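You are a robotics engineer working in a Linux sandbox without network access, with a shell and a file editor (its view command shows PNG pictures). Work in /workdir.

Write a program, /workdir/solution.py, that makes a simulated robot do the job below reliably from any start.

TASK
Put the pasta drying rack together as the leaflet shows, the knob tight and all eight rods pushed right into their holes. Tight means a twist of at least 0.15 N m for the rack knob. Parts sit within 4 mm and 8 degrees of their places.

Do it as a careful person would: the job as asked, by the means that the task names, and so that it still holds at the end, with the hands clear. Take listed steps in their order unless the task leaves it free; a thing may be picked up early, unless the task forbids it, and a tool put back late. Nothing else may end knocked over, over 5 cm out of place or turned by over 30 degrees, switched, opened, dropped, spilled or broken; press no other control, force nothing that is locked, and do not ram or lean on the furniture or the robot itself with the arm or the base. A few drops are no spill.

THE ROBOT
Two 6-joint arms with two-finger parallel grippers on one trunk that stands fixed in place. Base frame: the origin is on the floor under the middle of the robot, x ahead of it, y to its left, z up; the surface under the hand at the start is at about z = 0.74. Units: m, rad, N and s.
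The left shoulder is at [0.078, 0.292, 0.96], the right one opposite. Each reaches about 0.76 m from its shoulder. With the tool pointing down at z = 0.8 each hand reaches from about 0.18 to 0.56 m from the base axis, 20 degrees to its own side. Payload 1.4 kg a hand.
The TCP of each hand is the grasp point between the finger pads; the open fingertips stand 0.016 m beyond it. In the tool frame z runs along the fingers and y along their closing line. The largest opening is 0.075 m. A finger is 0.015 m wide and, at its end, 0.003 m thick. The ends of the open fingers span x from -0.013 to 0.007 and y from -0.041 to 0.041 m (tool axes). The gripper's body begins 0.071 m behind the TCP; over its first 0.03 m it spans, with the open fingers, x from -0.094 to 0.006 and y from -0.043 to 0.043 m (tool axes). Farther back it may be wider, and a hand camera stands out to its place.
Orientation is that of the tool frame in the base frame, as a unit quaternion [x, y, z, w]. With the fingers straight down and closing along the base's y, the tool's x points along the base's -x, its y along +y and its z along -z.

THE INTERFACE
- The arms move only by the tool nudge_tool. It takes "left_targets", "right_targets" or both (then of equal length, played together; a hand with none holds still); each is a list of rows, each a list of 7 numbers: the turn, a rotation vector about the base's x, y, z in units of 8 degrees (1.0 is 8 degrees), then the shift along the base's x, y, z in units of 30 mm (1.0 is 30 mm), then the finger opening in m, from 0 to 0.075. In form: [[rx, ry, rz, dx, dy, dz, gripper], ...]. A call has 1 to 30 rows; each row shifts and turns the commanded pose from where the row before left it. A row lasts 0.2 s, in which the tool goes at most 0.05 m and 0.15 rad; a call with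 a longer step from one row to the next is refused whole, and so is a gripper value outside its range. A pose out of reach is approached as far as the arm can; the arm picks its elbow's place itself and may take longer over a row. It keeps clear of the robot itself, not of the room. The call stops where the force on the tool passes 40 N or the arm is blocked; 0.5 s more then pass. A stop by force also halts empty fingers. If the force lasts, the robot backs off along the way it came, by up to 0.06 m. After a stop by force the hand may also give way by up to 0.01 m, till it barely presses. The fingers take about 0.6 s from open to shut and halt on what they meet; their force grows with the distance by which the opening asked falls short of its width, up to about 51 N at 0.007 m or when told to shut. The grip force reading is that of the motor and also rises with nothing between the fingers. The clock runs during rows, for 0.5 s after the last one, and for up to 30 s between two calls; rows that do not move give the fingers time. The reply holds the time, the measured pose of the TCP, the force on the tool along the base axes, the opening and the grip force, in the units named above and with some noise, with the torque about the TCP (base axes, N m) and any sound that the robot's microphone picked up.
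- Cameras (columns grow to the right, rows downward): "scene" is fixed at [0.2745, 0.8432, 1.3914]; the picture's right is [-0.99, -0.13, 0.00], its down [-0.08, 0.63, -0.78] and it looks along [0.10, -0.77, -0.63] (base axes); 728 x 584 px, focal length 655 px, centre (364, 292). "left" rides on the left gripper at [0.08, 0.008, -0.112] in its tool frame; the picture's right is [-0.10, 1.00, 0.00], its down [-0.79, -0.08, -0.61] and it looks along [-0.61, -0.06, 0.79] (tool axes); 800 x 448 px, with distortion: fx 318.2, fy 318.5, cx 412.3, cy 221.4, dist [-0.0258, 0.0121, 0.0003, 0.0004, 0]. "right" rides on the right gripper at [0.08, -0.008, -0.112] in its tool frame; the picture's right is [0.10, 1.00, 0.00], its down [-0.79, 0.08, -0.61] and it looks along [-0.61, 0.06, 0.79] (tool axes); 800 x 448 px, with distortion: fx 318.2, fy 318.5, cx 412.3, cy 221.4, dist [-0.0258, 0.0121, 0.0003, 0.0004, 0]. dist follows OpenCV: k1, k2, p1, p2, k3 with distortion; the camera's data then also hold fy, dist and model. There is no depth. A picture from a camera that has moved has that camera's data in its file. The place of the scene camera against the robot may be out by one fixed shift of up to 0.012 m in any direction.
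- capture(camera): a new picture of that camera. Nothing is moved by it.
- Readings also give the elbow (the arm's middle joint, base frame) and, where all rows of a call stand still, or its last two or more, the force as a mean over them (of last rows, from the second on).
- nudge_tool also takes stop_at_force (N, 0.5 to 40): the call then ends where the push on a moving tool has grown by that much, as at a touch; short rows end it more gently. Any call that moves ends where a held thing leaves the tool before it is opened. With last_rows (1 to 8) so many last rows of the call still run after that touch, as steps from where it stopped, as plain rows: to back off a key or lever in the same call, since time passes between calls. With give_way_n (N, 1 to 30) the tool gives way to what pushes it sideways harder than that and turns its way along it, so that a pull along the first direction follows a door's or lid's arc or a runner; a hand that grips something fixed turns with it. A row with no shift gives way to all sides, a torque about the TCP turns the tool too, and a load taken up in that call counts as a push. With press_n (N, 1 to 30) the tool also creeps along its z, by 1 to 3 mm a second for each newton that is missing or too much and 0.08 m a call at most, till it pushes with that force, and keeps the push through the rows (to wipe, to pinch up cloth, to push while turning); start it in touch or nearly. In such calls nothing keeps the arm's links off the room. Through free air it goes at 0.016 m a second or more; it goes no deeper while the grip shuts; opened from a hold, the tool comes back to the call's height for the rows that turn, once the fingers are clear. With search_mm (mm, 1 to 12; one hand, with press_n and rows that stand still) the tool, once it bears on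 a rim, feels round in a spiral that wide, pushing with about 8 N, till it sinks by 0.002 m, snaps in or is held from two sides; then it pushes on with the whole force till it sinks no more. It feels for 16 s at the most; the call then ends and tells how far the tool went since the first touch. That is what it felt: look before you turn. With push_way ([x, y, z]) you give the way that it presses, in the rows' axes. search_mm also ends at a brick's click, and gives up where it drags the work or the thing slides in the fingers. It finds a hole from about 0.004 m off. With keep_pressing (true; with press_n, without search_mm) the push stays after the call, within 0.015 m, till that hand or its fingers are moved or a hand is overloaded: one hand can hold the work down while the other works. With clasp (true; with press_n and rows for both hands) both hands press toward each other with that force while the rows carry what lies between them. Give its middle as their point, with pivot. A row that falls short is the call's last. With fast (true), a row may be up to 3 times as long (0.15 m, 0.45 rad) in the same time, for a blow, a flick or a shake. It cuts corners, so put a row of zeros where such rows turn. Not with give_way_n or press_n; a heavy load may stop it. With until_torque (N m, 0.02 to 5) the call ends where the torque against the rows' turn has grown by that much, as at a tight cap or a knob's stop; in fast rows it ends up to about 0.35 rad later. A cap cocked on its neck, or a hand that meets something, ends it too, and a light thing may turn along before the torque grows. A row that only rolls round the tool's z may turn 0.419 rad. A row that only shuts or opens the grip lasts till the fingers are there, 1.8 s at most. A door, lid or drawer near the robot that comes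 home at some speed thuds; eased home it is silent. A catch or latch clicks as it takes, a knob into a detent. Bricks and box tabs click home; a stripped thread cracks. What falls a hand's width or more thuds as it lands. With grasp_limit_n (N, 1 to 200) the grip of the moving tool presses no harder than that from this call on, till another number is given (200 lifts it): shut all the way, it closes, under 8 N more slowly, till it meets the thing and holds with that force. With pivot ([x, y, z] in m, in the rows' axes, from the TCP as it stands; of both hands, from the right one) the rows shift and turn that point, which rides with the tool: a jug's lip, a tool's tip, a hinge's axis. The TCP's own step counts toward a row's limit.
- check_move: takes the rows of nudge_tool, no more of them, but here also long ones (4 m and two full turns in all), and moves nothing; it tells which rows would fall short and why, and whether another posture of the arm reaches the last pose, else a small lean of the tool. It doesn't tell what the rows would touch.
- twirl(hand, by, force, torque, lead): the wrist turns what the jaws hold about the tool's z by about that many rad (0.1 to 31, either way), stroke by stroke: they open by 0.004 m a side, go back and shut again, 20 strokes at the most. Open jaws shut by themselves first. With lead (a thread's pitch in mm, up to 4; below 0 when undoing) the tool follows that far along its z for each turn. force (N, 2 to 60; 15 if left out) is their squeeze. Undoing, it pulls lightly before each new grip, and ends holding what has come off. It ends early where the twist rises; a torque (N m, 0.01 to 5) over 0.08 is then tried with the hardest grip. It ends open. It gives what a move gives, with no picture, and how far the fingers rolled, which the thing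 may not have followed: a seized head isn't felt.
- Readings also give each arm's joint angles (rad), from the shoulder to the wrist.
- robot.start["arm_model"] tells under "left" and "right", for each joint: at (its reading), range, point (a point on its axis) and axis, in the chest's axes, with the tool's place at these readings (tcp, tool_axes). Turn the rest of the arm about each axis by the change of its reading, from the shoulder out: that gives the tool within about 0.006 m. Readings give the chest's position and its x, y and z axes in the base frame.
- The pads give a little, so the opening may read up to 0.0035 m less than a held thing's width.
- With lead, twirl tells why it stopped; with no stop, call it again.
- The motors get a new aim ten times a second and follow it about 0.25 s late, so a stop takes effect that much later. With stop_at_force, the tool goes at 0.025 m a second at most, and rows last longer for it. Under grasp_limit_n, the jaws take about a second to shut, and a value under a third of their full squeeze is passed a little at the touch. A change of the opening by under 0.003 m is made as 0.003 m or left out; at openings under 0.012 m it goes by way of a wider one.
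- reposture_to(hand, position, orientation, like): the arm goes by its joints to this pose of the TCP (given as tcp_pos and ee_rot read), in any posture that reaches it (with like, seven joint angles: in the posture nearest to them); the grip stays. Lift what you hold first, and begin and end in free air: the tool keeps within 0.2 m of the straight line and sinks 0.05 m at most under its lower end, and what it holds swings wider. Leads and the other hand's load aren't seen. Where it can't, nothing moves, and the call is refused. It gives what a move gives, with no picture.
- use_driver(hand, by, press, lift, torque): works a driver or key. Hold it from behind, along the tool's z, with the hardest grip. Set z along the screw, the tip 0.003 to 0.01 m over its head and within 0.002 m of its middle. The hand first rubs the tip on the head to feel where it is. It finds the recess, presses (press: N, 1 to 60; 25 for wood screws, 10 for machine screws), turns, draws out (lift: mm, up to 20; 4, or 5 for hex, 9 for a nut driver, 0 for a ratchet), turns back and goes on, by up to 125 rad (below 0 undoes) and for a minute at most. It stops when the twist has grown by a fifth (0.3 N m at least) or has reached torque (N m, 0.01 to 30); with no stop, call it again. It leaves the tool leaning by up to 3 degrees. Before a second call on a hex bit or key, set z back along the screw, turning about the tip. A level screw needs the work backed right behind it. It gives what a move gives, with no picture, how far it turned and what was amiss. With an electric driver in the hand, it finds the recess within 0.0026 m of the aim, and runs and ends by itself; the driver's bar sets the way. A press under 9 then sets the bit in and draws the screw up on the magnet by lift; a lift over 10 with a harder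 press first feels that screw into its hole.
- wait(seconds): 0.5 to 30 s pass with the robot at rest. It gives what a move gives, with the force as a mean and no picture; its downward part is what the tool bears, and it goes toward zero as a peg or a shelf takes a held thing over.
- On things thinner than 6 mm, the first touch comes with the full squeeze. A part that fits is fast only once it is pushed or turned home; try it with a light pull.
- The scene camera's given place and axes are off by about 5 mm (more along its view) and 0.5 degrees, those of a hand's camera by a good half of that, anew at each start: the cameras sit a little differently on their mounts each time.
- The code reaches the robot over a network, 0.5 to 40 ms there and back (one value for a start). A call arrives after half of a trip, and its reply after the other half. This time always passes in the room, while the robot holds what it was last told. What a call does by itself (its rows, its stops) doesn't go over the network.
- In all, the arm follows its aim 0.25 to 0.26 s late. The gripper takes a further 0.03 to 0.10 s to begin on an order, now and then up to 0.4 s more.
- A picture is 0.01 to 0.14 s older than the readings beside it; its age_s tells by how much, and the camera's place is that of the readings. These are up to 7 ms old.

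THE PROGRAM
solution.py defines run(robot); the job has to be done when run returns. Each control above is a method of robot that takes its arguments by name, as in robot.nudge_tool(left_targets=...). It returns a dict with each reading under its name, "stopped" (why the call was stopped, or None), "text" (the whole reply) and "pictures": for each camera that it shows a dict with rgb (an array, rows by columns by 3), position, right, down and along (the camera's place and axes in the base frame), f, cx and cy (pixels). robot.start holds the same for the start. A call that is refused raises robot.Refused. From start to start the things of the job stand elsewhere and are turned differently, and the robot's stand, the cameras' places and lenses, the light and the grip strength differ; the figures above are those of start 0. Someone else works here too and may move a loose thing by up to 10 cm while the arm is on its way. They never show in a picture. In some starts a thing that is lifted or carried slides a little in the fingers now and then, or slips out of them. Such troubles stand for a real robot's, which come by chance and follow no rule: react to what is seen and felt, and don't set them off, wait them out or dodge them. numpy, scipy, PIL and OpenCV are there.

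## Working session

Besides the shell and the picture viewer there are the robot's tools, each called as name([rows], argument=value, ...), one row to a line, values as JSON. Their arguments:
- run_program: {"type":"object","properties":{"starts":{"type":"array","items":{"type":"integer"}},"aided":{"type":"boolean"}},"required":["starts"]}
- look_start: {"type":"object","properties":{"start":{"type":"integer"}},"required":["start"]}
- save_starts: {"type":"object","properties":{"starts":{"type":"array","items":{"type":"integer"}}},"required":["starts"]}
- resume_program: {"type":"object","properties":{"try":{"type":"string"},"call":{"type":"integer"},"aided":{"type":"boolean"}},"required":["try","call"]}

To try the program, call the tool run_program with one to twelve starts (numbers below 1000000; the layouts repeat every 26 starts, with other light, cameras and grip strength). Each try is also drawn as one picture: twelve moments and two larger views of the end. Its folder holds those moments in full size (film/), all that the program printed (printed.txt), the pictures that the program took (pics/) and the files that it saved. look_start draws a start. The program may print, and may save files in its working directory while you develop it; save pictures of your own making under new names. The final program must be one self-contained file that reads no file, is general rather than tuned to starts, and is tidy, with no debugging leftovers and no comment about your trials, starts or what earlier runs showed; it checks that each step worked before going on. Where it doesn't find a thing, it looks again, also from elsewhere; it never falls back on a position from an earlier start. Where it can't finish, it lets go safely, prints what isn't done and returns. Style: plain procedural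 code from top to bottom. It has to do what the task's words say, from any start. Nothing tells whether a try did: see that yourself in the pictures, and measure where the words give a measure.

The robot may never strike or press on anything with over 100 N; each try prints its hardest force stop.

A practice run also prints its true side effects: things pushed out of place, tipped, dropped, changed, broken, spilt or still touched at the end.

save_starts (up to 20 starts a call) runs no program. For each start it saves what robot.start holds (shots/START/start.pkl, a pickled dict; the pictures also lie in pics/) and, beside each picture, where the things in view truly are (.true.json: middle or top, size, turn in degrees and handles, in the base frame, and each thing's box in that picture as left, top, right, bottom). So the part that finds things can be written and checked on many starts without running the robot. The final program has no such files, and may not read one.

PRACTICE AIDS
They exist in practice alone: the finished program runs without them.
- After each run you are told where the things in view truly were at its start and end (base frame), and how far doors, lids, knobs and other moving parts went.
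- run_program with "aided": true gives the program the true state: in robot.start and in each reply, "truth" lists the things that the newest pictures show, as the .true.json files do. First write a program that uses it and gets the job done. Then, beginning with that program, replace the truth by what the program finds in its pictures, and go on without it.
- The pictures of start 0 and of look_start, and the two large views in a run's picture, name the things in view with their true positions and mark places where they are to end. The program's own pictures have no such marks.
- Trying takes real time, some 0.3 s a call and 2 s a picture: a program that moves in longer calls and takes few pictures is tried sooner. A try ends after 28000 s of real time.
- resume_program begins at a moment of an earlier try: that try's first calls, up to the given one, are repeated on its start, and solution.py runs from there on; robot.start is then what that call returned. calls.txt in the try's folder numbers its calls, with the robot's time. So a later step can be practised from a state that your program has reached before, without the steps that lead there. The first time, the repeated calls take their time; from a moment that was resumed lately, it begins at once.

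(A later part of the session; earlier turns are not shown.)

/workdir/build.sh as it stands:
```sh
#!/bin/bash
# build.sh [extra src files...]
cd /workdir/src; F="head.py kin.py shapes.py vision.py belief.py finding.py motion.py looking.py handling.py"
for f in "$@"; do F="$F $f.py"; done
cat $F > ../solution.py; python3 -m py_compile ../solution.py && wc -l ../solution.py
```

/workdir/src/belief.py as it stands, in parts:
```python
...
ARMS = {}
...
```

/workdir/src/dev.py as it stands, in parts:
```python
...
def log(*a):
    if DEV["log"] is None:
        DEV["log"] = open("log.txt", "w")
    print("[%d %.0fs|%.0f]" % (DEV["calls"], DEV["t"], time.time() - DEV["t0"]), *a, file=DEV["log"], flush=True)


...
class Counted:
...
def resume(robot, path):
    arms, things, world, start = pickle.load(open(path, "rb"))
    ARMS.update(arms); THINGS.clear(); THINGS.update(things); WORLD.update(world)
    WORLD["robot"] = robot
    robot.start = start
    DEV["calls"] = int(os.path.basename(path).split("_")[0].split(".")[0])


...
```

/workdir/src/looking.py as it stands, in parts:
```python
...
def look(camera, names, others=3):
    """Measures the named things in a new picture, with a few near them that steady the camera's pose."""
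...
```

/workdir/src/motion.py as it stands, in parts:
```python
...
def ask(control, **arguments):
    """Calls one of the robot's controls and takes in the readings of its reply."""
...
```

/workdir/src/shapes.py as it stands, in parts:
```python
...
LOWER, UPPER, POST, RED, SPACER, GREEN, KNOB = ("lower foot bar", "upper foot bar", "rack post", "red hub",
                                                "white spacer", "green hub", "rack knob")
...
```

```bash
cd /workdir; cat src/looking.py src/handling.py
```

```text
# ---------------------------------------------------------------- looking

OVERVIEWS = [(0.30, 0.23, 1.0, -8, 4), (0.40, 0.24, 0.98, -45, 12), (0.36, 0.30, 0.96, 22, 6), (0.44, 0.14, 0.99, -25, 22),
             (0.29, 0.15, 0.95, -55, -4), (0.33, 0.40, 0.96, -15, -2)]


def picture(camera):
    return develop(WORLD["robot"].capture(camera=camera)["pictures"][camera], camera)


def known():
    return [name for name in SHAPES if name in THINGS]


def missing():
    return [name for name in SHAPES if name not in THINGS]


def overview_pose(hand, index):
    x, y, z, heading, lean = OVERVIEWS[index % len(OVERVIEWS)]
    return pose([x, y * SIDE[hand], z], tool_axes(np.radians(heading) * SIDE[hand], np.radians(lean)))


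def search_missing(pic):
    """Enters the parts that are not known yet and that this picture shows."""
    before = known()
    search(pic, [name for name in missing() if name not in RODS])
    if len(WORLD["rests"]) < 2:
        search_rests(pic)
    else:
        for rod in [name for name in missing() if name in RODS]:
            search(pic, [rod], 0.8)
    if len(known()) > len(before):
        measure(pic, [name for name in known() if name not in before])


def tell_bars_apart(pic):
    """From straight above the two bars look alike; a slanting view shows which has its notch upward."""
    if LOWER in THINGS and UPPER in THINGS:
        places, poses = {name: THINGS.pop(name) for name in (LOWER, UPPER)}, {}
        for name, other in ((LOWER, UPPER), (UPPER, LOWER)):
            scores = [try_place(pic, bar, places[name]["T"], [0.002, 0.002, 0.001, 0.005, 0.005, 0.01])[0] for bar in (name, other)]
            WORLD["bars as believed"] += (scores[0] - scores[1]) * (max(scores) > 0.7)
            poses[other] = places[name]["T"]
        THINGS.update(places)
        if WORLD["bars as believed"] < 0:
            WORLD["bars as believed"] *= -1
            for name, T in poses.items():
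                enter(name, T)


def survey():
    """Finds all parts, and learns how the arms and cameras truly stand."""
    WORLD["bars as believed"] = 0.0
    pic = develop(WORLD["robot"].start["pictures"]["scene"], "scene")
    leaflets = [find_leaflet(pic)]
    WORLD["leaflet"] = leaflets[0][1]
    search_missing(pic)
    for index in range(len(OVERVIEWS)):
        for hand in SIDE:
            if index > 2:
                travel(OTHER[hand], overview_pose(OTHER[hand], 0))
            travel(hand, overview_pose(hand, index))
            pic = picture(hand)
            aim_camera(pic, known())
            scores = measure(pic, known())
            if sum(score > 0.75 for score in scores.values()) >= 2:
                search_missing(pic)
                tell_bars_apart(pic)
        pic = picture("scene")
        measure(pic, known())
        search_missing(pic)
        if index < 2:
            leaflets.append(find_leaflet(pic))
            WORLD["leaflet"] = max(leaflets, key=lambda found: found[0])[1]
        if index >= 1 and not missing():
            break
    corners = [apply(T, np.array(list(product((-1, 1), repeat=3))) * half)[:, :2]
               for T, half in [box for name in known() for box in part_boxes(name)] + fixture_boxes()]
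    WORLD["table"] = ConvexHull(np.vstack(corners)).equations


def look(camera, names, others=3):
    """Measures the named things in a new picture, with a few near them that steady the camera's pose."""
    pic = picture(camera)
    eye = camera_state(pic)[0][:3, 3]
    rest = sorted(view_of(pic, [name for name in known() if name not in names]), key=lambda name: np.linalg.norm(where(name)[:3, 3] - eye))
    scores = measure(pic, list(names) + rest[:others])
    return pic, {name: scores.get(name, 0.0) for name in names}


def viewing_pose(hand, point, heading, lean, distance, angle):
    """The tool's pose from which its camera sees a point at a distance, so many degrees off the fingers' direction."""
    R = tool_axes(heading, np.radians(lean))
    sight = np.array([-np.sin(np.radians(angle)), 0, np.cos(np.radians(angle))])
    return pose(point - R @ (ARMS[hand]["mount"][:3, 3] + distance * sight), R)


def seen_from(hand, q, names, point):
    """How much of the named things' edges near a point the hand's camera would see from these joint readings."""
    now, ARMS[hand]["q"] = ARMS[hand]["q"], q
    views = view_of(dict(WORLD["robot"].start["pictures"][hand], camera=hand), names)
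    ARMS[hand]["q"] = now
    return [views[name]["weight"] @ np.exp(-np.linalg.norm(apply(where(name), views[name]["X"]) - point, axis=1) / 0.08)
            if name in views else 0.0 for name in names]


def watch(hand, names, point, tilts=(25, 40, 55), coming=None, avoid=None):
    """Takes a hand to where its camera has a good view of the named things near a point.

    The other arm may yet go to the joint readings in coming; avoid is the place of a view that has been had."""
    towards = np.arctan2(*(point - arm_base(hand))[1::-1])
    around = surroundings(hand, other=[ARMS[OTHER[hand]]["q"]] + list([] if coming is None else coming))
    options = []
    for swing, lean, distance in product((0, 25, -25, 50, -50, 75, -75), tilts, (0.2, 0.24, 0.3, 0.38)):
        T = viewing_pose(hand, point, towards + np.radians(swing), lean, distance, 17)
        q, room = rough_joints(hand, T)
        if room > 0.08:
            eye = apply(T, ARMS[hand]["mount"][:3, 3])
            repeat = 0.0 if avoid is None else 1.5 * abs(unit(eye - point) @ unit(avoid - point))
            options.append((4 * distance + repeat + 0.25 * np.abs(q - ARMS[hand]["q"]).max(), T, q))
    options = [o for o, gap in zip(options, gaps(hand, [o[2] for o in options], OPEN, around)) if gap > 0.02] if options else []
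    options = [(cost - np.log(np.add(seen_from(hand, q, names, point), 1)).sum(), T) for cost, T, q in sorted(options, key=lambda o: o[0])[:25]]
    if not options:
        raise Setback("the %s hand finds no place to look from" % hand)
    travel(hand, min(options, key=lambda o: o[0])[1])


# ---------------------------------------------------------------- taking hold of parts

WIDTH = {LOWER: 0.04, UPPER: 0.04, POST: 0.026, RED: 0.0586, GREEN: 0.0586, SPACER: 0.028, KNOB: 0.031, **dict.fromkeys(RODS, 0.01)}
SEAT = {UPPER: (LOWER, pose(R=rz(np.pi / 2))), POST: (UPPER, pose([0, 0, 0.014 - POST_SHOULDER])),
        RED: (POST, pose([0, 0, POST_COLLAR + 0.012])), SPACER: (POST, pose([0, 0, POST_COLLAR + 0.041])),
        GREEN: (POST, pose([0, 0, POST_COLLAR + 0.07], rz(np.pi / 4))), KNOB: (POST, pose([0, 0, POST_COLLAR + 0.098]))}
STROKE = {UPPER: 0.014, POST: 0.0277, RED: 0.0933, SPACER: 0.0693, GREEN: 0.0353, KNOB: 0.0113}


def symmetries(name):
    count = {LOWER: 2, UPPER: 2, KNOB: 18}.get(name, 4)
    return [pose(R=rz(2 * np.pi * k / count)) for k in range(count)]


def backed(T, distance):
    return shifted(T, -distance * T[:3, 2])


@lru_cache(maxsize=None)
def grasps(name):
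    """The tool's poses in a part's frame at which the part can be taken off the table, each with a cost."""
    if name in (LOWER, UPPER):
        spots, leans, best = [(-0.042, 0), (0.042, 0), (-0.065, 1)], range(-14, 57, 7), 21
    elif name == POST:
        spots, leans, best = [(-0.03, 0.4), (-0.012, 0.1), (0.005, 0), (0.022, 0.1)], range(-30, 41, 5), -10
    else:
        spots, leans, best = [(0, 0), (-0.015 if name in (RED, GREEN) else -0.006, 0.7)], range(-8, 61, 4), 44
    height, R = lying(name)[-1][:2]
    found = []
    for (x, cost), lean in product(spots, np.radians(leans)):
        rise = max(0.016 * np.cos(lean) + 0.006 * abs(np.sin(lean)) + 0.0035 - height, 0.003 * (name == KNOB))
        found.append((pose(R=R.T) @ pose([x, 0, rise], tool_axes(0, lean)), cost + ((np.degrees(lean) - best) / 30) ** 2))
    return found


def approach_opening(name):
    return min(OPEN, WIDTH[name] + 0.02)


def picking_line(T):
    return [T, backed(T, 0.025), backed(T, 0.055), shifted(T, 0.035 * UP)]


def placing_line(T, stroke):
    return [T, backed(T, 0.025), backed(T, 0.05), shifted(T, 0.5 * stroke * UP), shifted(T, (stroke + 0.018) * UP)]


def reach_cost(hand, line):
    """A cost for how near to its limits a line of poses takes the arm, and the joint readings; None if out of reach."""
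    Q, least = [], 1.0
    for T in line:
        q, room = rough_joints(hand, T)
        if room < 0.04:
            return None
        Q.append(q)
        least = min(least, room)
    return 0.006 / least ** 2 + 0.3 * (Q[0][4] - np.pi / 2) ** 2, Q


def gap_cost(gap):
    return np.inf if gap < 0.0015 else 300 * max(0.003 - gap, 0)


def holds_at(hand, name, poses, stroke=None, choices=None):
    """The ways to hold a part that lies at one of the poses, or to lower it there by a stroke: (cost, index of the grasp, pose).

    Only the few best are given for each grasp."""
    around, found = None, []
    for index, (G, _) in enumerate(grasps(name)):
        if choices is None or index in choices:
            options = []
            for T in poses:
                if (T @ G)[2, 2] < 0.4:
                    reach = reach_cost(hand, picking_line(T @ G) if stroke is None else placing_line(T @ G, stroke))
                    options += [(*reach, T)] if reach else []
            for cost, Q, T in sorted(options, key=lambda o: o[0])[:3]:
                around = around or surroundings(hand, skip=[name], other=False)
                own = [(T @ pose(box[:3]), box[3:]) for box in SHAPES[name]["boxes"]]
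                cost += gap_cost(gaps(hand, Q, approach_opening(name), (around[0] + own,) + around[1:]).min())
                if np.isfinite(cost):
                    found.append((cost, index, T))
    return found


def plan_transfer(name, goals, stroke, hands=tuple(SIDE)):
    """The best way to take a part from where it lies to one of the goals: hand, grasp, the part's turn onto itself, goal."""
    plans, options = [], grasps(name)
    for hand in hands:
        picks = holds_at(hand, name, [where(name) @ S for S in symmetries(name)])
        places = holds_at(hand, name, goals, stroke, {index for _, index, _ in picks})
        for (cost, index, T), (more, same, goal) in product(picks, places):
            if index == same:
                swing = np.linalg.norm(turn_vector(goal[:3, :3] @ T[:3, :3].T))
                plans.append((cost + more + options[index][1] + 0.1 * swing, hand, options[index][0], inv(where(name)) @ T, goal))
    return min(plans, key=lambda plan: plan[0]) if plans else None


def inside_table(points):
    """How far points lie within the stretch of table on which things were found."""
    return -(points[..., :2] @ WORLD["table"][:, :2].T + WORLD["table"][:, 2]).max(-1)


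def foot_boxes(site):
    return [(site @ pose(R=rz(a)), SHAPES[LOWER]["boxes"][0, 3:]) for a in (0, np.pi / 2)]


def free_places(name, count):
    """Poses in which a part could be put down clear of everything, each with a cost."""
    height, R, _, _, period = lying(name)[-1]
    boxes = surroundings(None, skip=[name], other=False)[0] + (foot_boxes(WORLD["site"]) if "site" in WORLD else [])
    chance, balls = WORLD["chance"], SHAPES[name]["balls"]
    spots = chance.uniform([0.24, -0.52, TABLE + height], [0.68, 0.52, TABLE + height], (8 * count, 3))
    poses = [pose(spot, rz(chance.uniform(0, period)) @ R) for spot in spots[inside_table(spots) > 0.022]]
    gap = (box_distance(np.array([apply(T, balls[:, :3]) for T in poses]), boxes) - balls[:, 3]).min(1)
    far = [np.linalg.norm(T[:3, 3] - where(name)[:3, 3]) for T in poses]
    return sorted([(2 * d + 40 * max(0.04 - g, 0), T) for T, g, d in zip(poses, gap, far) if g > 0.018], key=lambda o: o[0])[:count]


def best_grasps(name, found, count):
    """Of the ways to hold a part, the cost of each of the few best grasps."""
    costs = {}
    for cost, index, _ in sorted(found, key=lambda o: o[0] + grasps(name)[o[1]][1]):
        if len(costs) < count:
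            costs.setdefault(index, cost + grasps(name)[index][1])
    return costs


def plan_detour(name, goals, stroke):
    """A place on the table to which a part can be taken, and from which it can be taken on to one of the goals."""
    firsts = {hand: best_grasps(name, holds_at(hand, name, [where(name) @ S for S in symmetries(name)]), 8) for hand in SIDE}
    lasts = {hand: best_grasps(name, holds_at(hand, name, goals, stroke), 8) for hand in SIDE}
    best = (np.inf, None)
    for cost, T in free_places(name, 600):
        if cost < best[0] - 0.5:
            poses = [T @ S for S in symmetries(name)]
            for grips, lowering in ((lasts, None), (firsts, 0.02)):
                if cost < best[0]:
                    cost += min([more + grips[hand][index] for hand in SIDE if grips[hand]
                                 for more, index, _ in holds_at(hand, name, poses, lowering, grips[hand])], default=np.inf)
            best = min(best, (cost, T), key=lambda b: b[0])
    return best[1]


def relabel(name, S):
    """Turns a part's frame by one of its symmetries."""
    A, P = adjoint(inv(S)), WORLD["P"]
    THINGS[name]["T"] = THINGS[name]["T"] @ S
    P[SLOT[name], :] = A @ P[SLOT[name], :]
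    P[:, SLOT[name]] = P[:, SLOT[name]] @ A.T


def stand_back(hand):
    T = pose([0.3, 0.42 * SIDE[hand], 1.0], tool_axes(0.2 * SIDE[hand], 0.25))
    if np.linalg.norm(tool_pose(hand)[:3, 3] - T[:3, 3]) > 0.03:
        travel(hand, T)


def pick(hand, name, G):
    """Takes a part by the grasp G and lifts it a little."""
    ARMS[hand]["opening"] = OPEN
    travel(hand, backed(where(name) @ G, 0.055))
    if look(hand, [name])[1][name] < 0.62:
        raise Setback("the %s is not where it was" % name)
    T = where(name) @ G
    ARMS[hand]["opening"] = approach_opening(name)
    go_straight(hand, backed(T, 0.02))
    go_straight(hand, T, 0.25)
    settle({hand: (T, np.zeros(3), allowing(0.0015, 0.0015, 0.02))}, 2)
    grip(hand, 0.0)
    if abs(ARMS[hand]["width"] - WIDTH[name] + 0.001) > 0.004:
        raise Setback("the fingers have missed the %s" % name)
    hand_over(name, hand)
    loosen(name, [0.001, 0.002, 0.001, 0.02, 0.02, 0.03], tool_pose(hand))
    go_straight(hand, shifted(tool_pose(hand), 0.035 * UP), 0.4)


def let_go(hand, name, parent=None):
    grip(hand, approach_opening(name))
    hand_over(name, parent)
    go_straight(hand, backed(tool_pose(hand), 0.05))
```

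```bash
cd /workdir; cat src/finding.py src/dev.py src/xlib.py src/x4.py tmp/lib.py
```

```text
# ---------------------------------------------------------------- finding things on the table

CELL = 0.002
FIELD_X, FIELD_Y = np.arange(0.16, 0.92, CELL), np.arange(-0.68, 0.68, CELL)
ON_TABLE = np.array([1, 1, 0, 0, 0, 1])
ROD_ON_REST, ROD_ROW = 0.019, (-0.0635, -0.0212, 0.0212, 0.0635)


def lying(name):
    """The ways in which a part lies about: height of its middle, its turn, half length and width, and yaw symmetry."""
    if name in (LOWER, UPPER):
        return [(0.014, np.eye(3), 0.118, 0.02, np.pi)]
    if name == POST:
        return [(0.013, ry(np.pi / 2), 0.128, 0.012, 2 * np.pi)]
    if name in (RED, GREEN):
        return [(0.012, np.eye(3), HUB_HALF, HUB_HALF, np.pi / 2)]
    if name == SPACER:
        return [(0.017, np.eye(3), 0.015, 0.015, np.pi / 2)]
    if name == KNOB:
        return [(0.016, np.eye(3), 0.015, 0.015, 0.0)]
    return [(ROD_ON_REST, ry(np.pi / 2), ROD_HALF, 0.005, np.pi)]


def top_view(pic, colour, height):
    """A colour map laid on a level plane; rows run along the base's x, columns along its y."""
    x, y = np.meshgrid(FIELD_X, FIELD_Y, indexing="ij")
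    P = apply(inv(camera_state(pic)[0]), np.dstack([x, y, np.full_like(x, TABLE + height)]))
    uv = project(pic, P)
    return lookup(pic["maps"][colour], uv) * in_frame(pic, P, uv, 1).astype(np.float32)


def likely_places(pic, name, way, count, row=(0.0,)):
    """The places (x, y, yaw) where a patch of the part's colour and size lies, or a row of such patches side by side."""
    height, _, length, width, period = way
    image = top_view(pic, SHAPES[name]["colour"], height)
    if name in (SPACER, KNOB):
        surround = 0.7 * image + 0.5 * (1 - top_view(pic, "table", height))
    else:
        surround = image
    cells = int((np.hypot(length, max(row)) + 0.035) / CELL)
    x, y = CELL * np.mgrid[-cells:cells + 1, -cells:cells + 1]
    yaws = np.arange(0, min(period, np.pi) - 0.01, min(0.26, 0.8 * width / length + 0.02)) if period else [0.0]
    scores = []
    for yaw in yaws:
        across = np.min([np.abs(y * np.cos(yaw) - x * np.sin(yaw) - offset) for offset in row], 0)
        beyond = np.maximum(np.abs(x * np.cos(yaw) + y * np.sin(yaw)) - length, across - width)
        inner, outer = (beyond < 0).astype(np.float32), ((beyond > 0.6 * width) & (beyond < 0.6 * width + 0.012)).astype(np.float32)
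        scores.append(cv2.filter2D(image, -1, inner / inner.sum()) - cv2.filter2D(surround, -1, outer / outer.sum()))
    best, turn_index = np.max(scores, 0), np.argmax(scores, 0)
    x, y = np.meshgrid(FIELD_X, FIELD_Y, indexing="ij")
    places = []
    while len(places) < count and best.max() > 0.2:
        i, j = np.unravel_index(best.argmax(), best.shape)
        yaw, dx, dy = yaws[turn_index[i, j]], x - FIELD_X[i], y - FIELD_Y[j]
        places.append((FIELD_X[i], FIELD_Y[j], yaw))
        best[(np.abs(dx * np.cos(yaw) + dy * np.sin(yaw)) < length + 0.02) & (np.abs(dy * np.cos(yaw) - dx * np.sin(yaw)) < width + 0.012)] = 0
    return places


def overlaps(name, T):
    """The known parts in whose room a part at T would lie."""
    balls = SHAPES[name]["balls"]
    centres = apply(T, balls[:, :3])
    return [other for other in THINGS if other in SHAPES and other != name
            and (box_distance(centres, part_boxes(other)) < 0.3 * balls[:, 3]).mean() > 0.15]


def try_place(pic, name, T, doubt):
    """Fits one part from a guess, the camera taken as it is believed; returns the agreement and the fitted pose."""
    P, before = WORLD["P"], THINGS.get(name)
    WORLD["P"] = np.zeros((SIZE, SIZE))
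    put(name, T, doubt)
    score = fit_picture(pic, [name])[0].get(name, 0.0)
    T = where(name)
    S = view_of(pic, [name]).get(name)
    whole = outline(SHAPES[name], apply(inv(T), camera_state(pic)[0][:3, 3]))[0]
    WORLD["P"] = P
    del THINGS[name]
    if before:
        THINGS[name] = before
    return (score * min(1.0, len(S["X"]) / len(whole) / 0.55) if S else 0.0), T


def try_lying(pic, name, way, x, y, yaw):
    """Fits a part that lies in the given way near a place; returns the agreement and the pose."""
    T = pose([x, y, TABLE + way[0]], rz(yaw) @ way[1])
    if overlaps(name, T):
        return 0.0, T
    score, T = try_place(pic, name, T, [0.006, 0.006, 0.001, 0.005, 0.005, 0.04 + 0.002 / way[2]])
    return score, pose([T[0, 3], T[1, 3], TABLE + way[0]], rz(yaw_of(T[:3, :3] @ way[1].T)) @ way[1])


def enter(name, T):
    put(name, T, [0.012, 0.012, 0.0005 if name in RODS else 1e-4, 0.001, 0.001, 0.0 if name == KNOB else 0.06])


def search(pic, names, need=0.72):
    """Looks in one picture for parts whose places are not known, and enters those that it finds."""
    tries = []
    for name in names:
        for way in lying(name):
            for x, y, yaw in likely_places(pic, name, way, 10 if name in RODS else 4):
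                for extra in {POST: (0, np.pi), SPACER: (0, np.pi / 6, np.pi / 3)}.get(name, (0,)):
                    tries.append((*try_lying(pic, name, way, x, y, yaw + extra), name))
    for score, T, name in sorted(tries, key=lambda t: -t[0]):
        if score >= need and name not in THINGS and not overlaps(name, T):
            enter(name, T)
            WORLD["scores"][name] = score


def search_rests(pic):
    """Looks for rests with their four rods, and enters those that it finds."""
    way = lying(RODS[0])[0]
    found = []
    for x, y, yaw in likely_places(pic, RODS[0], way, 4, ROD_ROW):
        rest = pose([x, y, TABLE + 0.008], rz(yaw))
        if all(np.linalg.norm(T[:2, 3] - [x, y]) > 0.12 for T in WORLD["rests"]):
            fits = [try_lying(pic, RODS[0], way, *apply(rest, [0, offset, 0])[:2], yaw) for offset in ROD_ROW]
            good = [(T, offset) for (score, T), offset in zip(fits, ROD_ROW) if score > 0.7]
            if len(good) == 4:
                R = rz(yaw + np.mean([wrap(np.arctan2(T[1, 2], T[0, 2]) - yaw, np.pi) for T, _ in good]))
                middle = np.mean([T[:3, 3] - offset * R[:, 1] for T, offset in good], 0)
                found.append((sum(score for score, _ in fits), pose([*middle[:2], TABLE], R)))
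    for _, rest in sorted(found, key=lambda f: -f[0]):
        if len(WORLD["rests"]) < 2 and all(np.linalg.norm(T[:2, 3] - rest[:2, 3]) > 0.12 for T in WORLD["rests"]):
            for rod, offset in zip(RODS[4 * len(WORLD["rests"]):], ROD_ROW):
                enter(rod, rest @ pose([0, offset, way[0]], way[1]))
            WORLD["rests"].append(rest)


def yaw_of(R):
    return np.arctan2(R[1, 0] - R[0, 1], R[0, 0] + R[1, 1])


def find_leaflet(pic):
    """The leaflet's card as a box: the leaning rectangle that best covers a patch of paper colour."""
    C = inv(camera_state(pic)[0])
    inner = [(0, y, z) for y in np.linspace(-0.205, 0.205, 9) for z in np.linspace(0.012, 0.29, 6)]
    outer = [(0, y, -0.015) for y in np.linspace(-0.2, 0.2, 15)] + [(0, y, z) for y in (-0.235, 0.235) for z in np.linspace(0.01, 0.15, 4)]
    places = np.array([(x, y, TABLE) for x in np.arange(0.5, 1.0, 0.01) for y in np.arange(-0.35, 0.35, 0.01)])
    best = (0.45, None)
    for yaw in np.radians(np.arange(-36, 37, 3)):
        R = rz(yaw) @ ry(np.pi / 6)
        P = apply(C, places[:, None] + np.array(inner + outer) @ R.T)
        uv = project(pic, P)
        seen = in_frame(pic, P, uv, 1)
        paper, table = lookup(pic["maps"]["white"], uv), lookup(pic["maps"]["table"], uv)
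        score = np.where(seen, paper - table, 0.3)[:, :len(inner)].mean(1) * np.where(seen, table, 0.3)[:, len(inner):].mean(1)
        if score.max() > best[0]:
            best = (score.max(), pose(places[score.argmax()] + R @ [0.05, 0, 0.15], R))
    return best


def part_boxes(name):
    T = where(name)
    return [(T @ pose(box[:3]), box[3:]) for box in SHAPES[name]["boxes"]]


def box_distance(points, boxes):
    """The signed distance from each point to the nearest of the boxes."""
    nearest = np.full(np.shape(points)[:-1], 1.0)
    for T, half in boxes:
        beyond = np.abs((points - T[:3, 3]) @ T[:3, :3]) - half
        nearest = np.minimum(nearest, np.linalg.norm(np.maximum(beyond, 0), axis=-1) + np.minimum(beyond.max(-1), 0))
    return nearest


# ================================================================ development only
import pickle, time, os, sys, json
np.set_printoptions(precision=2, suppress=True, linewidth=200)
DEV = {"calls": 0, "t": 0.0, "pics": 0, "log": None, "t0": time.time()}
SHORT = {LOWER: "LO", UPPER: "UP", POST: "PO", RED: "RE", SPACER: "SP", GREEN: "GR", KNOB: "KN", **{r: "r%d" % (i + 1) for i, r in enumerate(RODS)}}


def log(*a):
    if DEV["log"] is None:
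        DEV["log"] = open("log.txt", "w")
    print("[%d %.0fs|%.0f]" % (DEV["calls"], DEV["t"], time.time() - DEV["t0"]), *a, file=DEV["log"], flush=True)


def show(T):
    return "%s %s" % ((T[:3, 3] * 1e3).round(1), np.degrees(turn_vector(T)).round(1))


class Counted:
    def __init__(self, robot):
        self.robot, self.start, self.Refused = robot, robot.start, robot.Refused

    def __getattr__(self, name):
        def call(**kw):
            reply = getattr(self.robot, name)(**kw)
            DEV["calls"] += 1
            DEV["t"] = reply.get("t", DEV["t"])
            DEV["reply"] = reply
            if "truth" in reply:
                DEV["truth"] = reply["truth"]
            if reply.get("stopped"):
                log("STOPPED", name, reply["stopped"])
            extra = [l for l in reply["text"].split("\n") if not l.startswith(("t:", "left_", "right_", "chest", "left joints", "right joints"))]
            if extra and name != "capture":
                log("TEXT", name, " | ".join(extra)[:400])
            return reply
        return call


def overlay(pic, names, tag):
    im = cv2.resize(pic["rgb"], None, fx=2, fy=2, interpolation=cv2.INTER_CUBIC)
    for S in view_of(pic, names).values():
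        for u, v in S["uv"]:
            cv2.circle(im, (int(round((u * 2 + .5) * 4)), int(round((v * 2 + .5) * 4))), 4, (0, 255, 255), -1, cv2.LINE_AA, 2)
    os.makedirs("ov", exist_ok=True)
    cv2.imwrite("ov/%03d_%s%s.jpg" % (DEV["calls"], pic["camera"], tag), im[..., ::-1], [cv2.IMWRITE_JPEG_QUALITY, 88])


def checkpoint(tag=""):
    os.makedirs("ck", exist_ok=True)
    start = {"pictures": {c: {k: (v if k != "rgb" else np.zeros(v.shape[:2] + (0,))) for k, v in p.items()} for c, p in WORLD["robot"].start["pictures"].items()}}
    pickle.dump((ARMS, THINGS, {k: v for k, v in WORLD.items() if k != "robot"}, start), open("ck/%03d%s.pkl" % (DEV["calls"], tag), "wb"))


def resume(robot, path):
    arms, things, world, start = pickle.load(open(path, "rb"))
    ARMS.update(arms); THINGS.clear(); THINGS.update(things); WORLD.update(world)
    WORLD["robot"] = robot
    robot.start = start
    DEV["calls"] = int(os.path.basename(path).split("_")[0].split(".")[0])


_measure = measure
def measure(pic, names, need=0.62):
    checkpoint("_m")
    before = {n: inv(camera_state(pic)[0]) @ where(n) for n in names}
    t0 = time.time()
    scores = _measure(pic, names, need)
    C = inv(camera_state(pic)[0])
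    log("measure", pic["camera"], "%.1fs" % (time.time() - t0), " ".join("%s %.2f/%.1f" % (SHORT[n], s, 1e3 * np.linalg.norm((C @ where(n) - before[n])[:3, 3])) for n, s in scores.items()))
    overlay(pic, known(), "")
    return scores


_settle = settle
def settle(aims, tries=4):
    n = DEV["calls"]
    first = [round(fine_step(h, *a)[0], 1) for h, a in aims.items()]
    miss = _settle(aims, tries)
    log("settle", list(aims), first, "-> %.1f in %d" % (miss, DEV["calls"] - n), *[((apply(a[0], a[1]) - apply(tool_pose(h), a[1])) * 1e3).round(1) for h, a in aims.items()])
    return miss


_route = route
def route(hand, goal, around=None, margin=0.03):
    t0 = time.time()
    Q = _route(hand, goal, around, margin)
    log("route", hand, "to", (forward(hand, goal)[:3, 3] * 1e3).round(), "%.1fs" % (time.time() - t0), len(Q), "gap %.0f" % (1e3 * gaps(hand, Q, ARMS[hand]["width"], around or surroundings(hand), load_balls(hand)).min()))
    return Q

def seat_pose(name, S, height):
    parent, seat = SEAT[name]
    return where(parent) @ pose([0,0,height]) @ seat @ S

def tool_for(name, T):
    return T @ inv(THINGS[name]['T'])

def rel(name,S):
    D=inv(seat_pose(name,S,0))@where(name)
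    return show(D)

def bring(name):
    goals=[seat_pose(name,S,0) for S in symmetries(name)]
    t0=time.time(); plan=plan_transfer(name,goals,STROKE[name]); log('plan',time.time()-t0,plan and (plan[0],plan[1],show(plan[2])))
    if plan is None:
        t0=time.time(); T=plan_detour(name,goals,STROKE[name]); log('detour',time.time()-t0,show(T))
        shift(name,T)
        plan=plan_transfer(name,goals,STROKE[name]); log('plan',time.time()-t0,plan and (plan[0],plan[1],show(plan[2])))
    _,hand,G,S,goal=plan
    relabel(name,S); S=inv(seat_pose(name,np.eye(4),0))@goal
    stand_back(OTHER[hand]); pick(hand,name,G)
    look(hand,[name]); log('in hand',show(THINGS[name]['T']@G))
    travel(hand,tool_for(name,seat_pose(name,S,STROKE[name]+0.018)))
    return hand,S

def align(hand,name,S,height,tip):
    ref=[SEAT[name][0]]+([LOWER] if name==POST else [])
    def loose():
        loosen(name,[.001,.0002,.001,.003,.01,.003],tool_pose(hand))
    loose(); look(hand,[name]+ref); log('own',rel(name,S))
    point=apply(where(name),tip)
    coming=[rough_joints(hand,tool_for(name,seat_pose(name,S,0)))[0]]
    watch(OTHER[hand],[name]+ref[:1],point,coming=coming,avoid=camera_state({'camera':hand})[0][:3,3])
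    look(OTHER[hand],[name]+ref); log('other',rel(name,S))
    go_straight(hand,tool_for(name,seat_pose(name,S,height)),0.2); log('low',rel(name,S))
    for k in range(1):
        settle({hand:(tool_for(name,seat_pose(name,S,height)),apply(THINGS[name]['T'],tip),allowing(0.0005,0.0015,0.01))}); log('settled',rel(name,S))
        look(OTHER[hand],[name]+ref); log('other',rel(name,S))
        look(hand,[name]+ref); log('own',rel(name,S))

def descend(hand,name,S,h0,h1,step):
    last=ARMS[hand]['q']; pull=None
    Q=reached(hand,[tool_for(name,seat_pose(name,S,h)) for h in np.arange(h0-step/2,h1-1e-6,-step/2)])
    aims,pull=leading_aims(hand,Q)
    for i in range(0,len(Q)-1,2):
        r=play({hand:aims[i:i+2]}); log('want %.1f'%(1e3*(h0-step*(i/2+1))),rel(name,S),r[hand+'_wrist_force'])


def shift(name,goal):
    plan=plan_transfer(name,[goal@S for S in symmetries(name)],0.02); log('plan',plan and (plan[0],plan[1],show(plan[2])))
    _,hand,G,S,goal=plan
    relabel(name,S); stand_back(OTHER[hand]); pick(hand,name,G)
    travel(hand,tool_for(name,shifted(goal,0.035*UP)))
    look(hand,[name]); log('in hand',show(THINGS[name]['T']@G))
    go_straight(hand,tool_for(name,shifted(goal,-0.001*UP)),0.25,False); log('put',show(inv(goal)@where(name)))
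    let_go(hand,name); loosen(name,[.002,.002,.002,.02,.02,.02]); look(hand,[name]); log('lies',show(inv(goal)@where(name))); checkpoint()
def wobble():
    loosen(LOWER,[.002,.002,0,0,0,.01]); loosen(POST,[.0002,.0002,.0002,.012,.012,.012],pose(apply(where(POST),[0,0,-.12])))

def lower(hand,name,S,h):
    go_straight(hand,tool_for(name,seat_pose(name,S,h)),0.1,False); log('want %.1f'%(h*1e3),rel(name,S),DEV['reply'][hand+'_wrist_force'])

def run(robot):
    robot=Counted(robot)
    resume(robot,'/workdir/runs/010_start0/ck/118.pkl')
    T=where(POST); S=min(symmetries(POST),key=lambda S:np.linalg.norm(turn_vector(inv(seat_pose(POST,S,0))@T)))
    put(POST,SEAT[POST][1]@S,[0]*6,UPPER); wobble(); loosen(LOWER,[.008,.008,0,0,0,.03])
    look('right',[POST,UPPER,LOWER]); log(show(where(LOWER)),rel(POST,S))
    for name in (RED,SPACER,GREEN):
        hand,S=bring(name)
        head=STROKE[name]-0.0123
        align(hand,name,S,head+0.003,np.array([0,0,-0.012])); checkpoint()
        for h in [head-0.005]+([head-0.0242+0.003,head-0.0242-0.005,head-0.0242-0.02] if name!=GREEN else [])+[0.0]:
            lower(hand,name,S,h)
            if (inv(seat_pose(name,S,h))@where(name))[2,3]>0.003:
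                wobble(); look(OTHER[hand],[name,POST]); look(hand,[name,POST]); log('stuck',rel(name,S)); checkpoint(); return
        let_go(hand,name,POST); wobble(); loosen(name,[.001,.001,.003,.02,.02,.02]); look(OTHER[hand],[name,POST]); log('lies',rel(name,S)); look(hand,[name,POST]); log('lies',rel(name,S)); checkpoint()
import pickle,json,time,sys,types
for f in ('head','kin','shapes','vision','belief','finding','motion','looking','handling'): exec(compile(open(f'/workdir/src/{f}.py').read(),f,'exec'))
np.set_printoptions(precision=3,suppress=True,linewidth=200)
def true_pose(t):
    y=np.radians(t['yaw'])
    if t['name']=='rack post': R=rz(y)@rx(-np.pi/2)
    elif t['name']=='drying rod': R=rz(y)@ry(np.pi/2)
    else: R=rz(y)
    return pose(t['centre'],R)
def draw(pic,Ss,sc=1):
    im=cv2.resize(pic['rgb'],None,fx=sc,fy=sc,interpolation=cv2.INTER_CUBIC)
    for S in Ss:
        for i,(u,v) in enumerate(S['uv']):
            cv2.circle(im,(int(round(((u+.5)*sc-.5)*4)),int(round(((v+.5)*sc-.5)*4))),3,(0,255,255),-1,cv2.LINE_AA,2)
    return im
def save(f,im): cv2.imwrite('/workdir/tmp/'+f,im[...,::-1])
def load_truth(s):
    st=pickle.load(open(f'/workdir/shots/{s}/start.pkl','rb'));begin(types.SimpleNamespace(start=st))
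    TR={}
    for c in('scene','left','right'):
        for t in json.load(open(f'/workdir/shots/{s}/pics/000_{c}.true.json'))['things']: TR[(t['name'],tuple(t['centre']))]=t
    for t in TR.values():
        if t['name'] in SHAPES: enter(t['name'],true_pose(t))
    for side in (1,-1):
        rods=[t for t in TR.values() if t['name']=='drying rod' and t['centre'][1]*side>0]
        assert len(rods)==4
        rest=pose([*np.mean([t['centre'] for t in rods],0)[:2],TABLE],rz(np.radians(rods[0]['yaw'])))
        for rod,o in zip(RODS[4*len(WORLD['rests']):],ROD_ROW): enter(rod,rest@pose([0,o,ROD_ON_REST],ry(np.pi/2)))
        WORLD['rests'].append(rest)
    return st,TR
def load_ck(path):
    arms,things,world,start=pickle.load(open(path,'rb'))
    ARMS.update(arms);THINGS.clear();THINGS.update(things);WORLD.update(world);WORLD['robot']=types.SimpleNamespace(start=start)
def load_pic(f):
    p=json.load(open(f+'.json')); p['rgb']=cv2.imread(f+'.png')[...,::-1].copy()
    return develop(p,f.split('_')[-1])
```

```bash
cd /workdir/runs/011_start0; ls . film pics ov ck; cat log.txt; cat printed.txt | tail -30; tail -8 calls.txt | cut -c1-600
```

```text
.:
calls.txt
ck
film
film.png
log.txt
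ov
pics
printed.txt
solution.py

ck:
119_m.pkl
122_m.pkl

film:
00_95s.png
01_101s.png
02_107s.png
03_107s.png
04_112s.png
05_119s.png
06_126s.png
07_133s.png
08_141s.png
09_141s.png
10_151s.png
11_154s.png

ov:
119_right.jpg
122_left.jpg

pics:
144_left.json
144_left.png
145_right.json
145_right.png
149_left.json
149_left.png
[119 0s|53] measure right 0.3s PO 0.82/11.3 UP 0.94/11.5 LO 0.95/11.6 KN 0.70/0.1 RE 0.94/0.1 r8 0.84/0.1
[119 0s|53] [423.7  24.5 754. ] [-0.   0.  45.1] [-0.1 -0.5 -0. ] [ 0.2 -0.  -0.1]
[119 0s|53] plan 0.134521484375 (np.float64(1.7170300399624243), 'left', '[0.  0.  6.7] [  0. 132.   0.]')
[119 0s|53] route right to [ 292. -427. 1000.] 0.0s 56 gap 16
[120 151s|56] route left to [575. 103. 790.] 0.2s 95 gap 20
[122 154s|60] measure left 0.1s RE 0.07/0.0 UP 0.23/0.0 LO 0.11/0.0 PO 0.20/0.0
Traceback (most recent call last):
  File "solution.py", line 1776, in run
    hand,S=bring(name)
           ~~~~~^^^^^^
  File "solution.py", line 1727, in bring
    stand_back(OTHER[hand]); pick(hand,name,G)
                             ~~~~^^^^^^^^^^^^^
  File "solution.py", line 1598, in pick
    raise Setback("the %s is not where it was" % name)
<run_path>.Setback: the red hub is not where it was
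115 145.1 s nudge_tool
116 146.5 s nudge_tool
117 146.5 s capture
118 146.8 s capture
119 146.9 s capture
120 151.1 s nudge_tool
121 154.4 s nudge_tool
122 154.5 s capture
```

View /workdir/runs/011_start0/film.png

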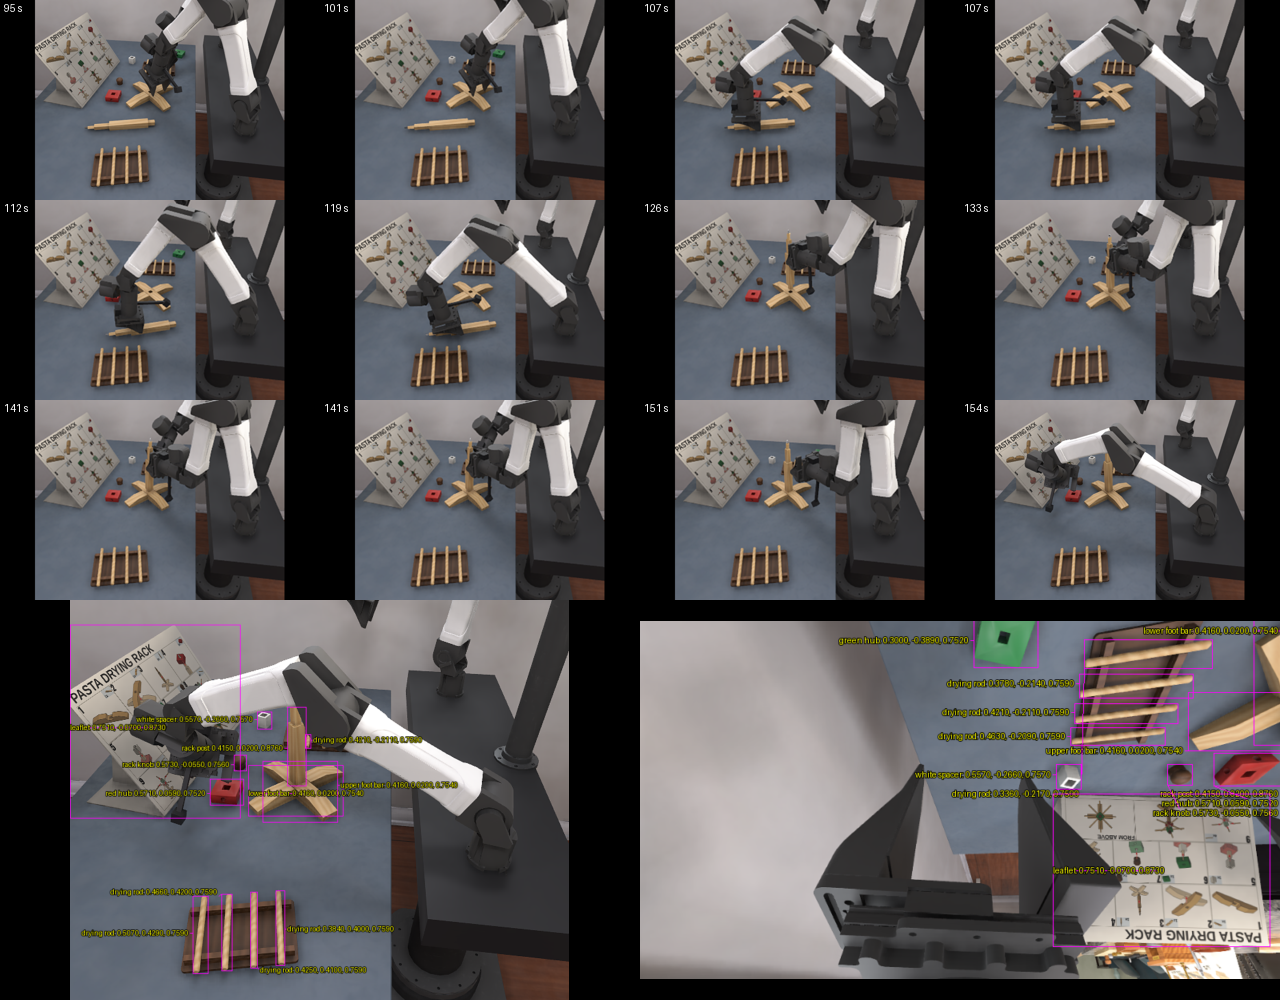

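View /workdir/runs/011_start0/ov/122_left.jpg

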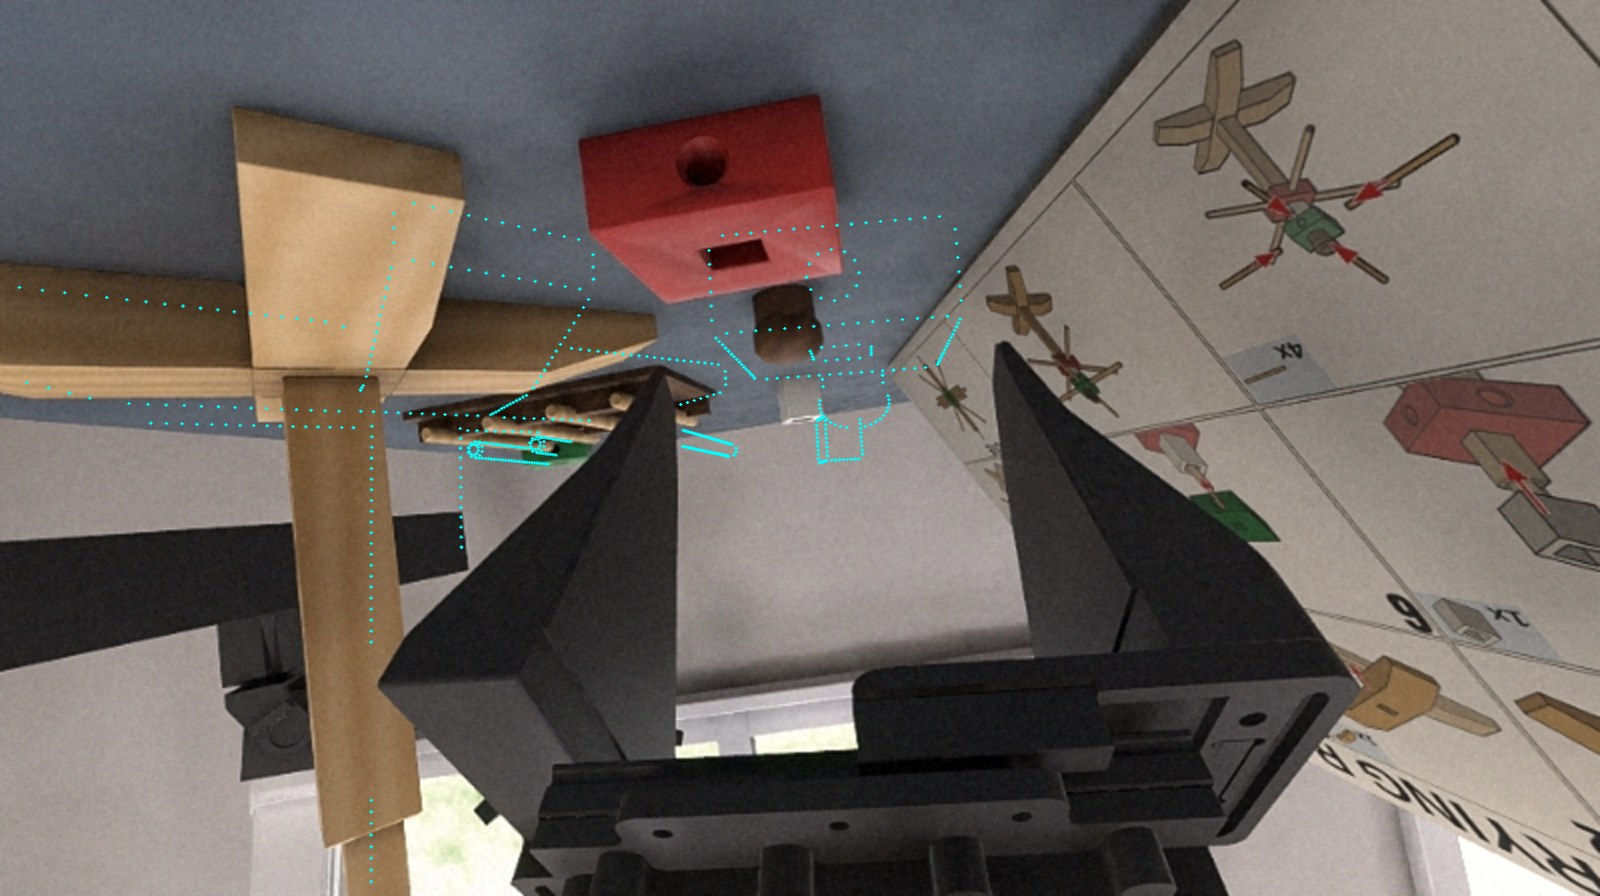

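```bash
cd /workdir; cat runs/011_start0/pics/149_left.json | tr -d '\n ' | cut -c1-700; echo
cat > src/x5.py <<'E'
def run(robot):
    robot=Counted(robot)
    resume(robot,'/workdir/runs/011_start0/ck/122_m.pkl')
    log('aim',ARMS['left']['aim'].round(3).tolist(),'q',ARMS['left']['q'].round(3).tolist())
    for k in range(3):
        r=ask('wait',seconds=0.5); log('q',ARMS['left']['q'].round(3).tolist(),r['left_wrist_force'],r['left_moment'])
    pic,s=look('left',[RED]); log(s,pic.get('age_s'))
    r=ask('wait',seconds=0.5)
    pic,s=look('scene',[RED]); log(s,pic.get('age_s'))
E
./build.sh dev xlib x5
```

```text
{"position":[0.5819,0.2392,0.8023],"right":[0.9971,-0.0743,-0.0146],"down":[0.0058,-0.117,0.9931],"along":[-0.0756,-0.9904,-0.1163],"f":318.2,"cx":412.3,"cy":221.4,"fy":318.5,"dist":[-0.0258,0.0121,0.0003,0.0004,0],"model":"radial","age_s":0.021}

1771 ../solution.py
```

resume_program(try="011_start0", call=122)

```text
start 0: the program ran to its end; ended at 159 s after 6 calls; force stops 0; side effects: none; picture: runs/012_start0/film.png
truly, at the start (base frame, m): lower foot bar middle [0.451, 0.032, 0.754], turned -89.0 degrees; upper foot bar middle [0.254, -0.001, 0.754], turned 103.0 degrees; rack post middle [0.493, 0.236, 0.753], turned -76.0 degrees; red hub middle [0.571, 0.059, 0.752], turned -180.0 degrees; white spacer middle [0.557, -0.266, 0.757], turned 160.0 degrees; green hub middle [0.369, 0.117, 0.752], turned 152.0 degrees; drying rod middle [0.384, 0.4, 0.759], turned -77.0 degrees; drying rod middle [0.425, 0.41, 0.759], turned -77.0 degrees; drying rod middle [0.466, 0.42, 0.759], turned -77.0 degrees; drying rod middle [0.507, 0.429, 0.759], turned -77.0 degrees; drying rod middle [0.336, -0.217, 0.759],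 turned -86.0 degrees; drying rod middle [0.378, -0.214, 0.759], turned -86.0 degrees; drying rod middle [0.421, -0.211, 0.759], turned -86.0 degrees; drying rod middle [0.463, -0.209, 0.759], turned -86.0 degrees; rack knob middle [0.573, -0.055, 0.756], turned -94.0 degrees; rod rest middle [0.4, -0.213, 0.75], turned -86.0 degrees
truly, at the end (base frame, m): lower foot bar middle [0.416, 0.02, 0.754], turned -135.0 degrees; upper foot bar middle [0.416, 0.02, 0.754], turned 135.0 degrees; rack post middle [0.415, 0.02, 0.876], turned -135.0 degrees; red hub middle [0.571, 0.059, 0.752], turned -180.0 degrees; white spacer middle [0.557, -0.266, 0.757], turned 160.0 degrees; green hub middle [0.3, -0.389, 0.752], turned 163.0 degrees; drying rod middle [0.384, 0.4, 0.759], turned -77.0 degrees; drying rod middle [0.425, 0.41, 0.759], turned -77.0 degrees; drying rod middle [0.466, 0.42, 0.759], turned -77.0 degrees; drying rod middle [0.507, 0.429, 0.759], turned -77.0 degrees; drying rod middle [0.336, -0.217, 0.759], turned -86.0 degrees; drying rod middle [0.378, -0.214, 0.759], turned -86.0 degrees; drying rod middle [0.421, -0.211, 0.759], turned -86.0 degrees; drying rod middle [0.463, -0.209, 0.759], turned -86.0 degrees; rack knob middle [0.573, -0.055, 0.756], turned -94.0 degrees; leaflet middle [0.751, -0.07, 0.873], turned -98.0 degrees
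```

```bash
cd /workdir/runs/012_start0; cat log.txt; ls ov
```

```text
[122 0s|5] aim [0.204, 1.296, 0.629, 1.074, 0.773, -1.285] q [0.207, 1.316, 0.588, 1.112, 0.784, -1.283]
[123 156s|6] q [0.207, 1.349, 0.569, 1.108, 0.784, -1.281] [7.9, -1.0, -1.7] [0.03, 0.03, 0.0]
[124 157s|7] q [0.207, 1.349, 0.574, 1.107, 0.784, -1.283] [9.7, -0.7, -1.5] [0.05, 0.03, 0.0]
[125 158s|8] q [0.207, 1.349, 0.574, 1.107, 0.784, -1.283] [8.4, -0.3, -2.1] [0.03, 0.05, 0.03]
[126 158s|9] measure left 0.1s RE 0.29/3.6 UP 0.64/3.8 LO 0.36/3.8 PO 0.62/3.7
[126 158s|9] {'red hub': 0.29340652432731673} 0.031
[128 159s|10] measure scene 0.0s RE 0.91/0.1 r8 0.93/0.1 r7 0.91/0.1 r6 0.91/0.1
[128 159s|10] {'red hub': 0.910817860724831} 0.101
126_left.jpg
128_scene.jpg
```

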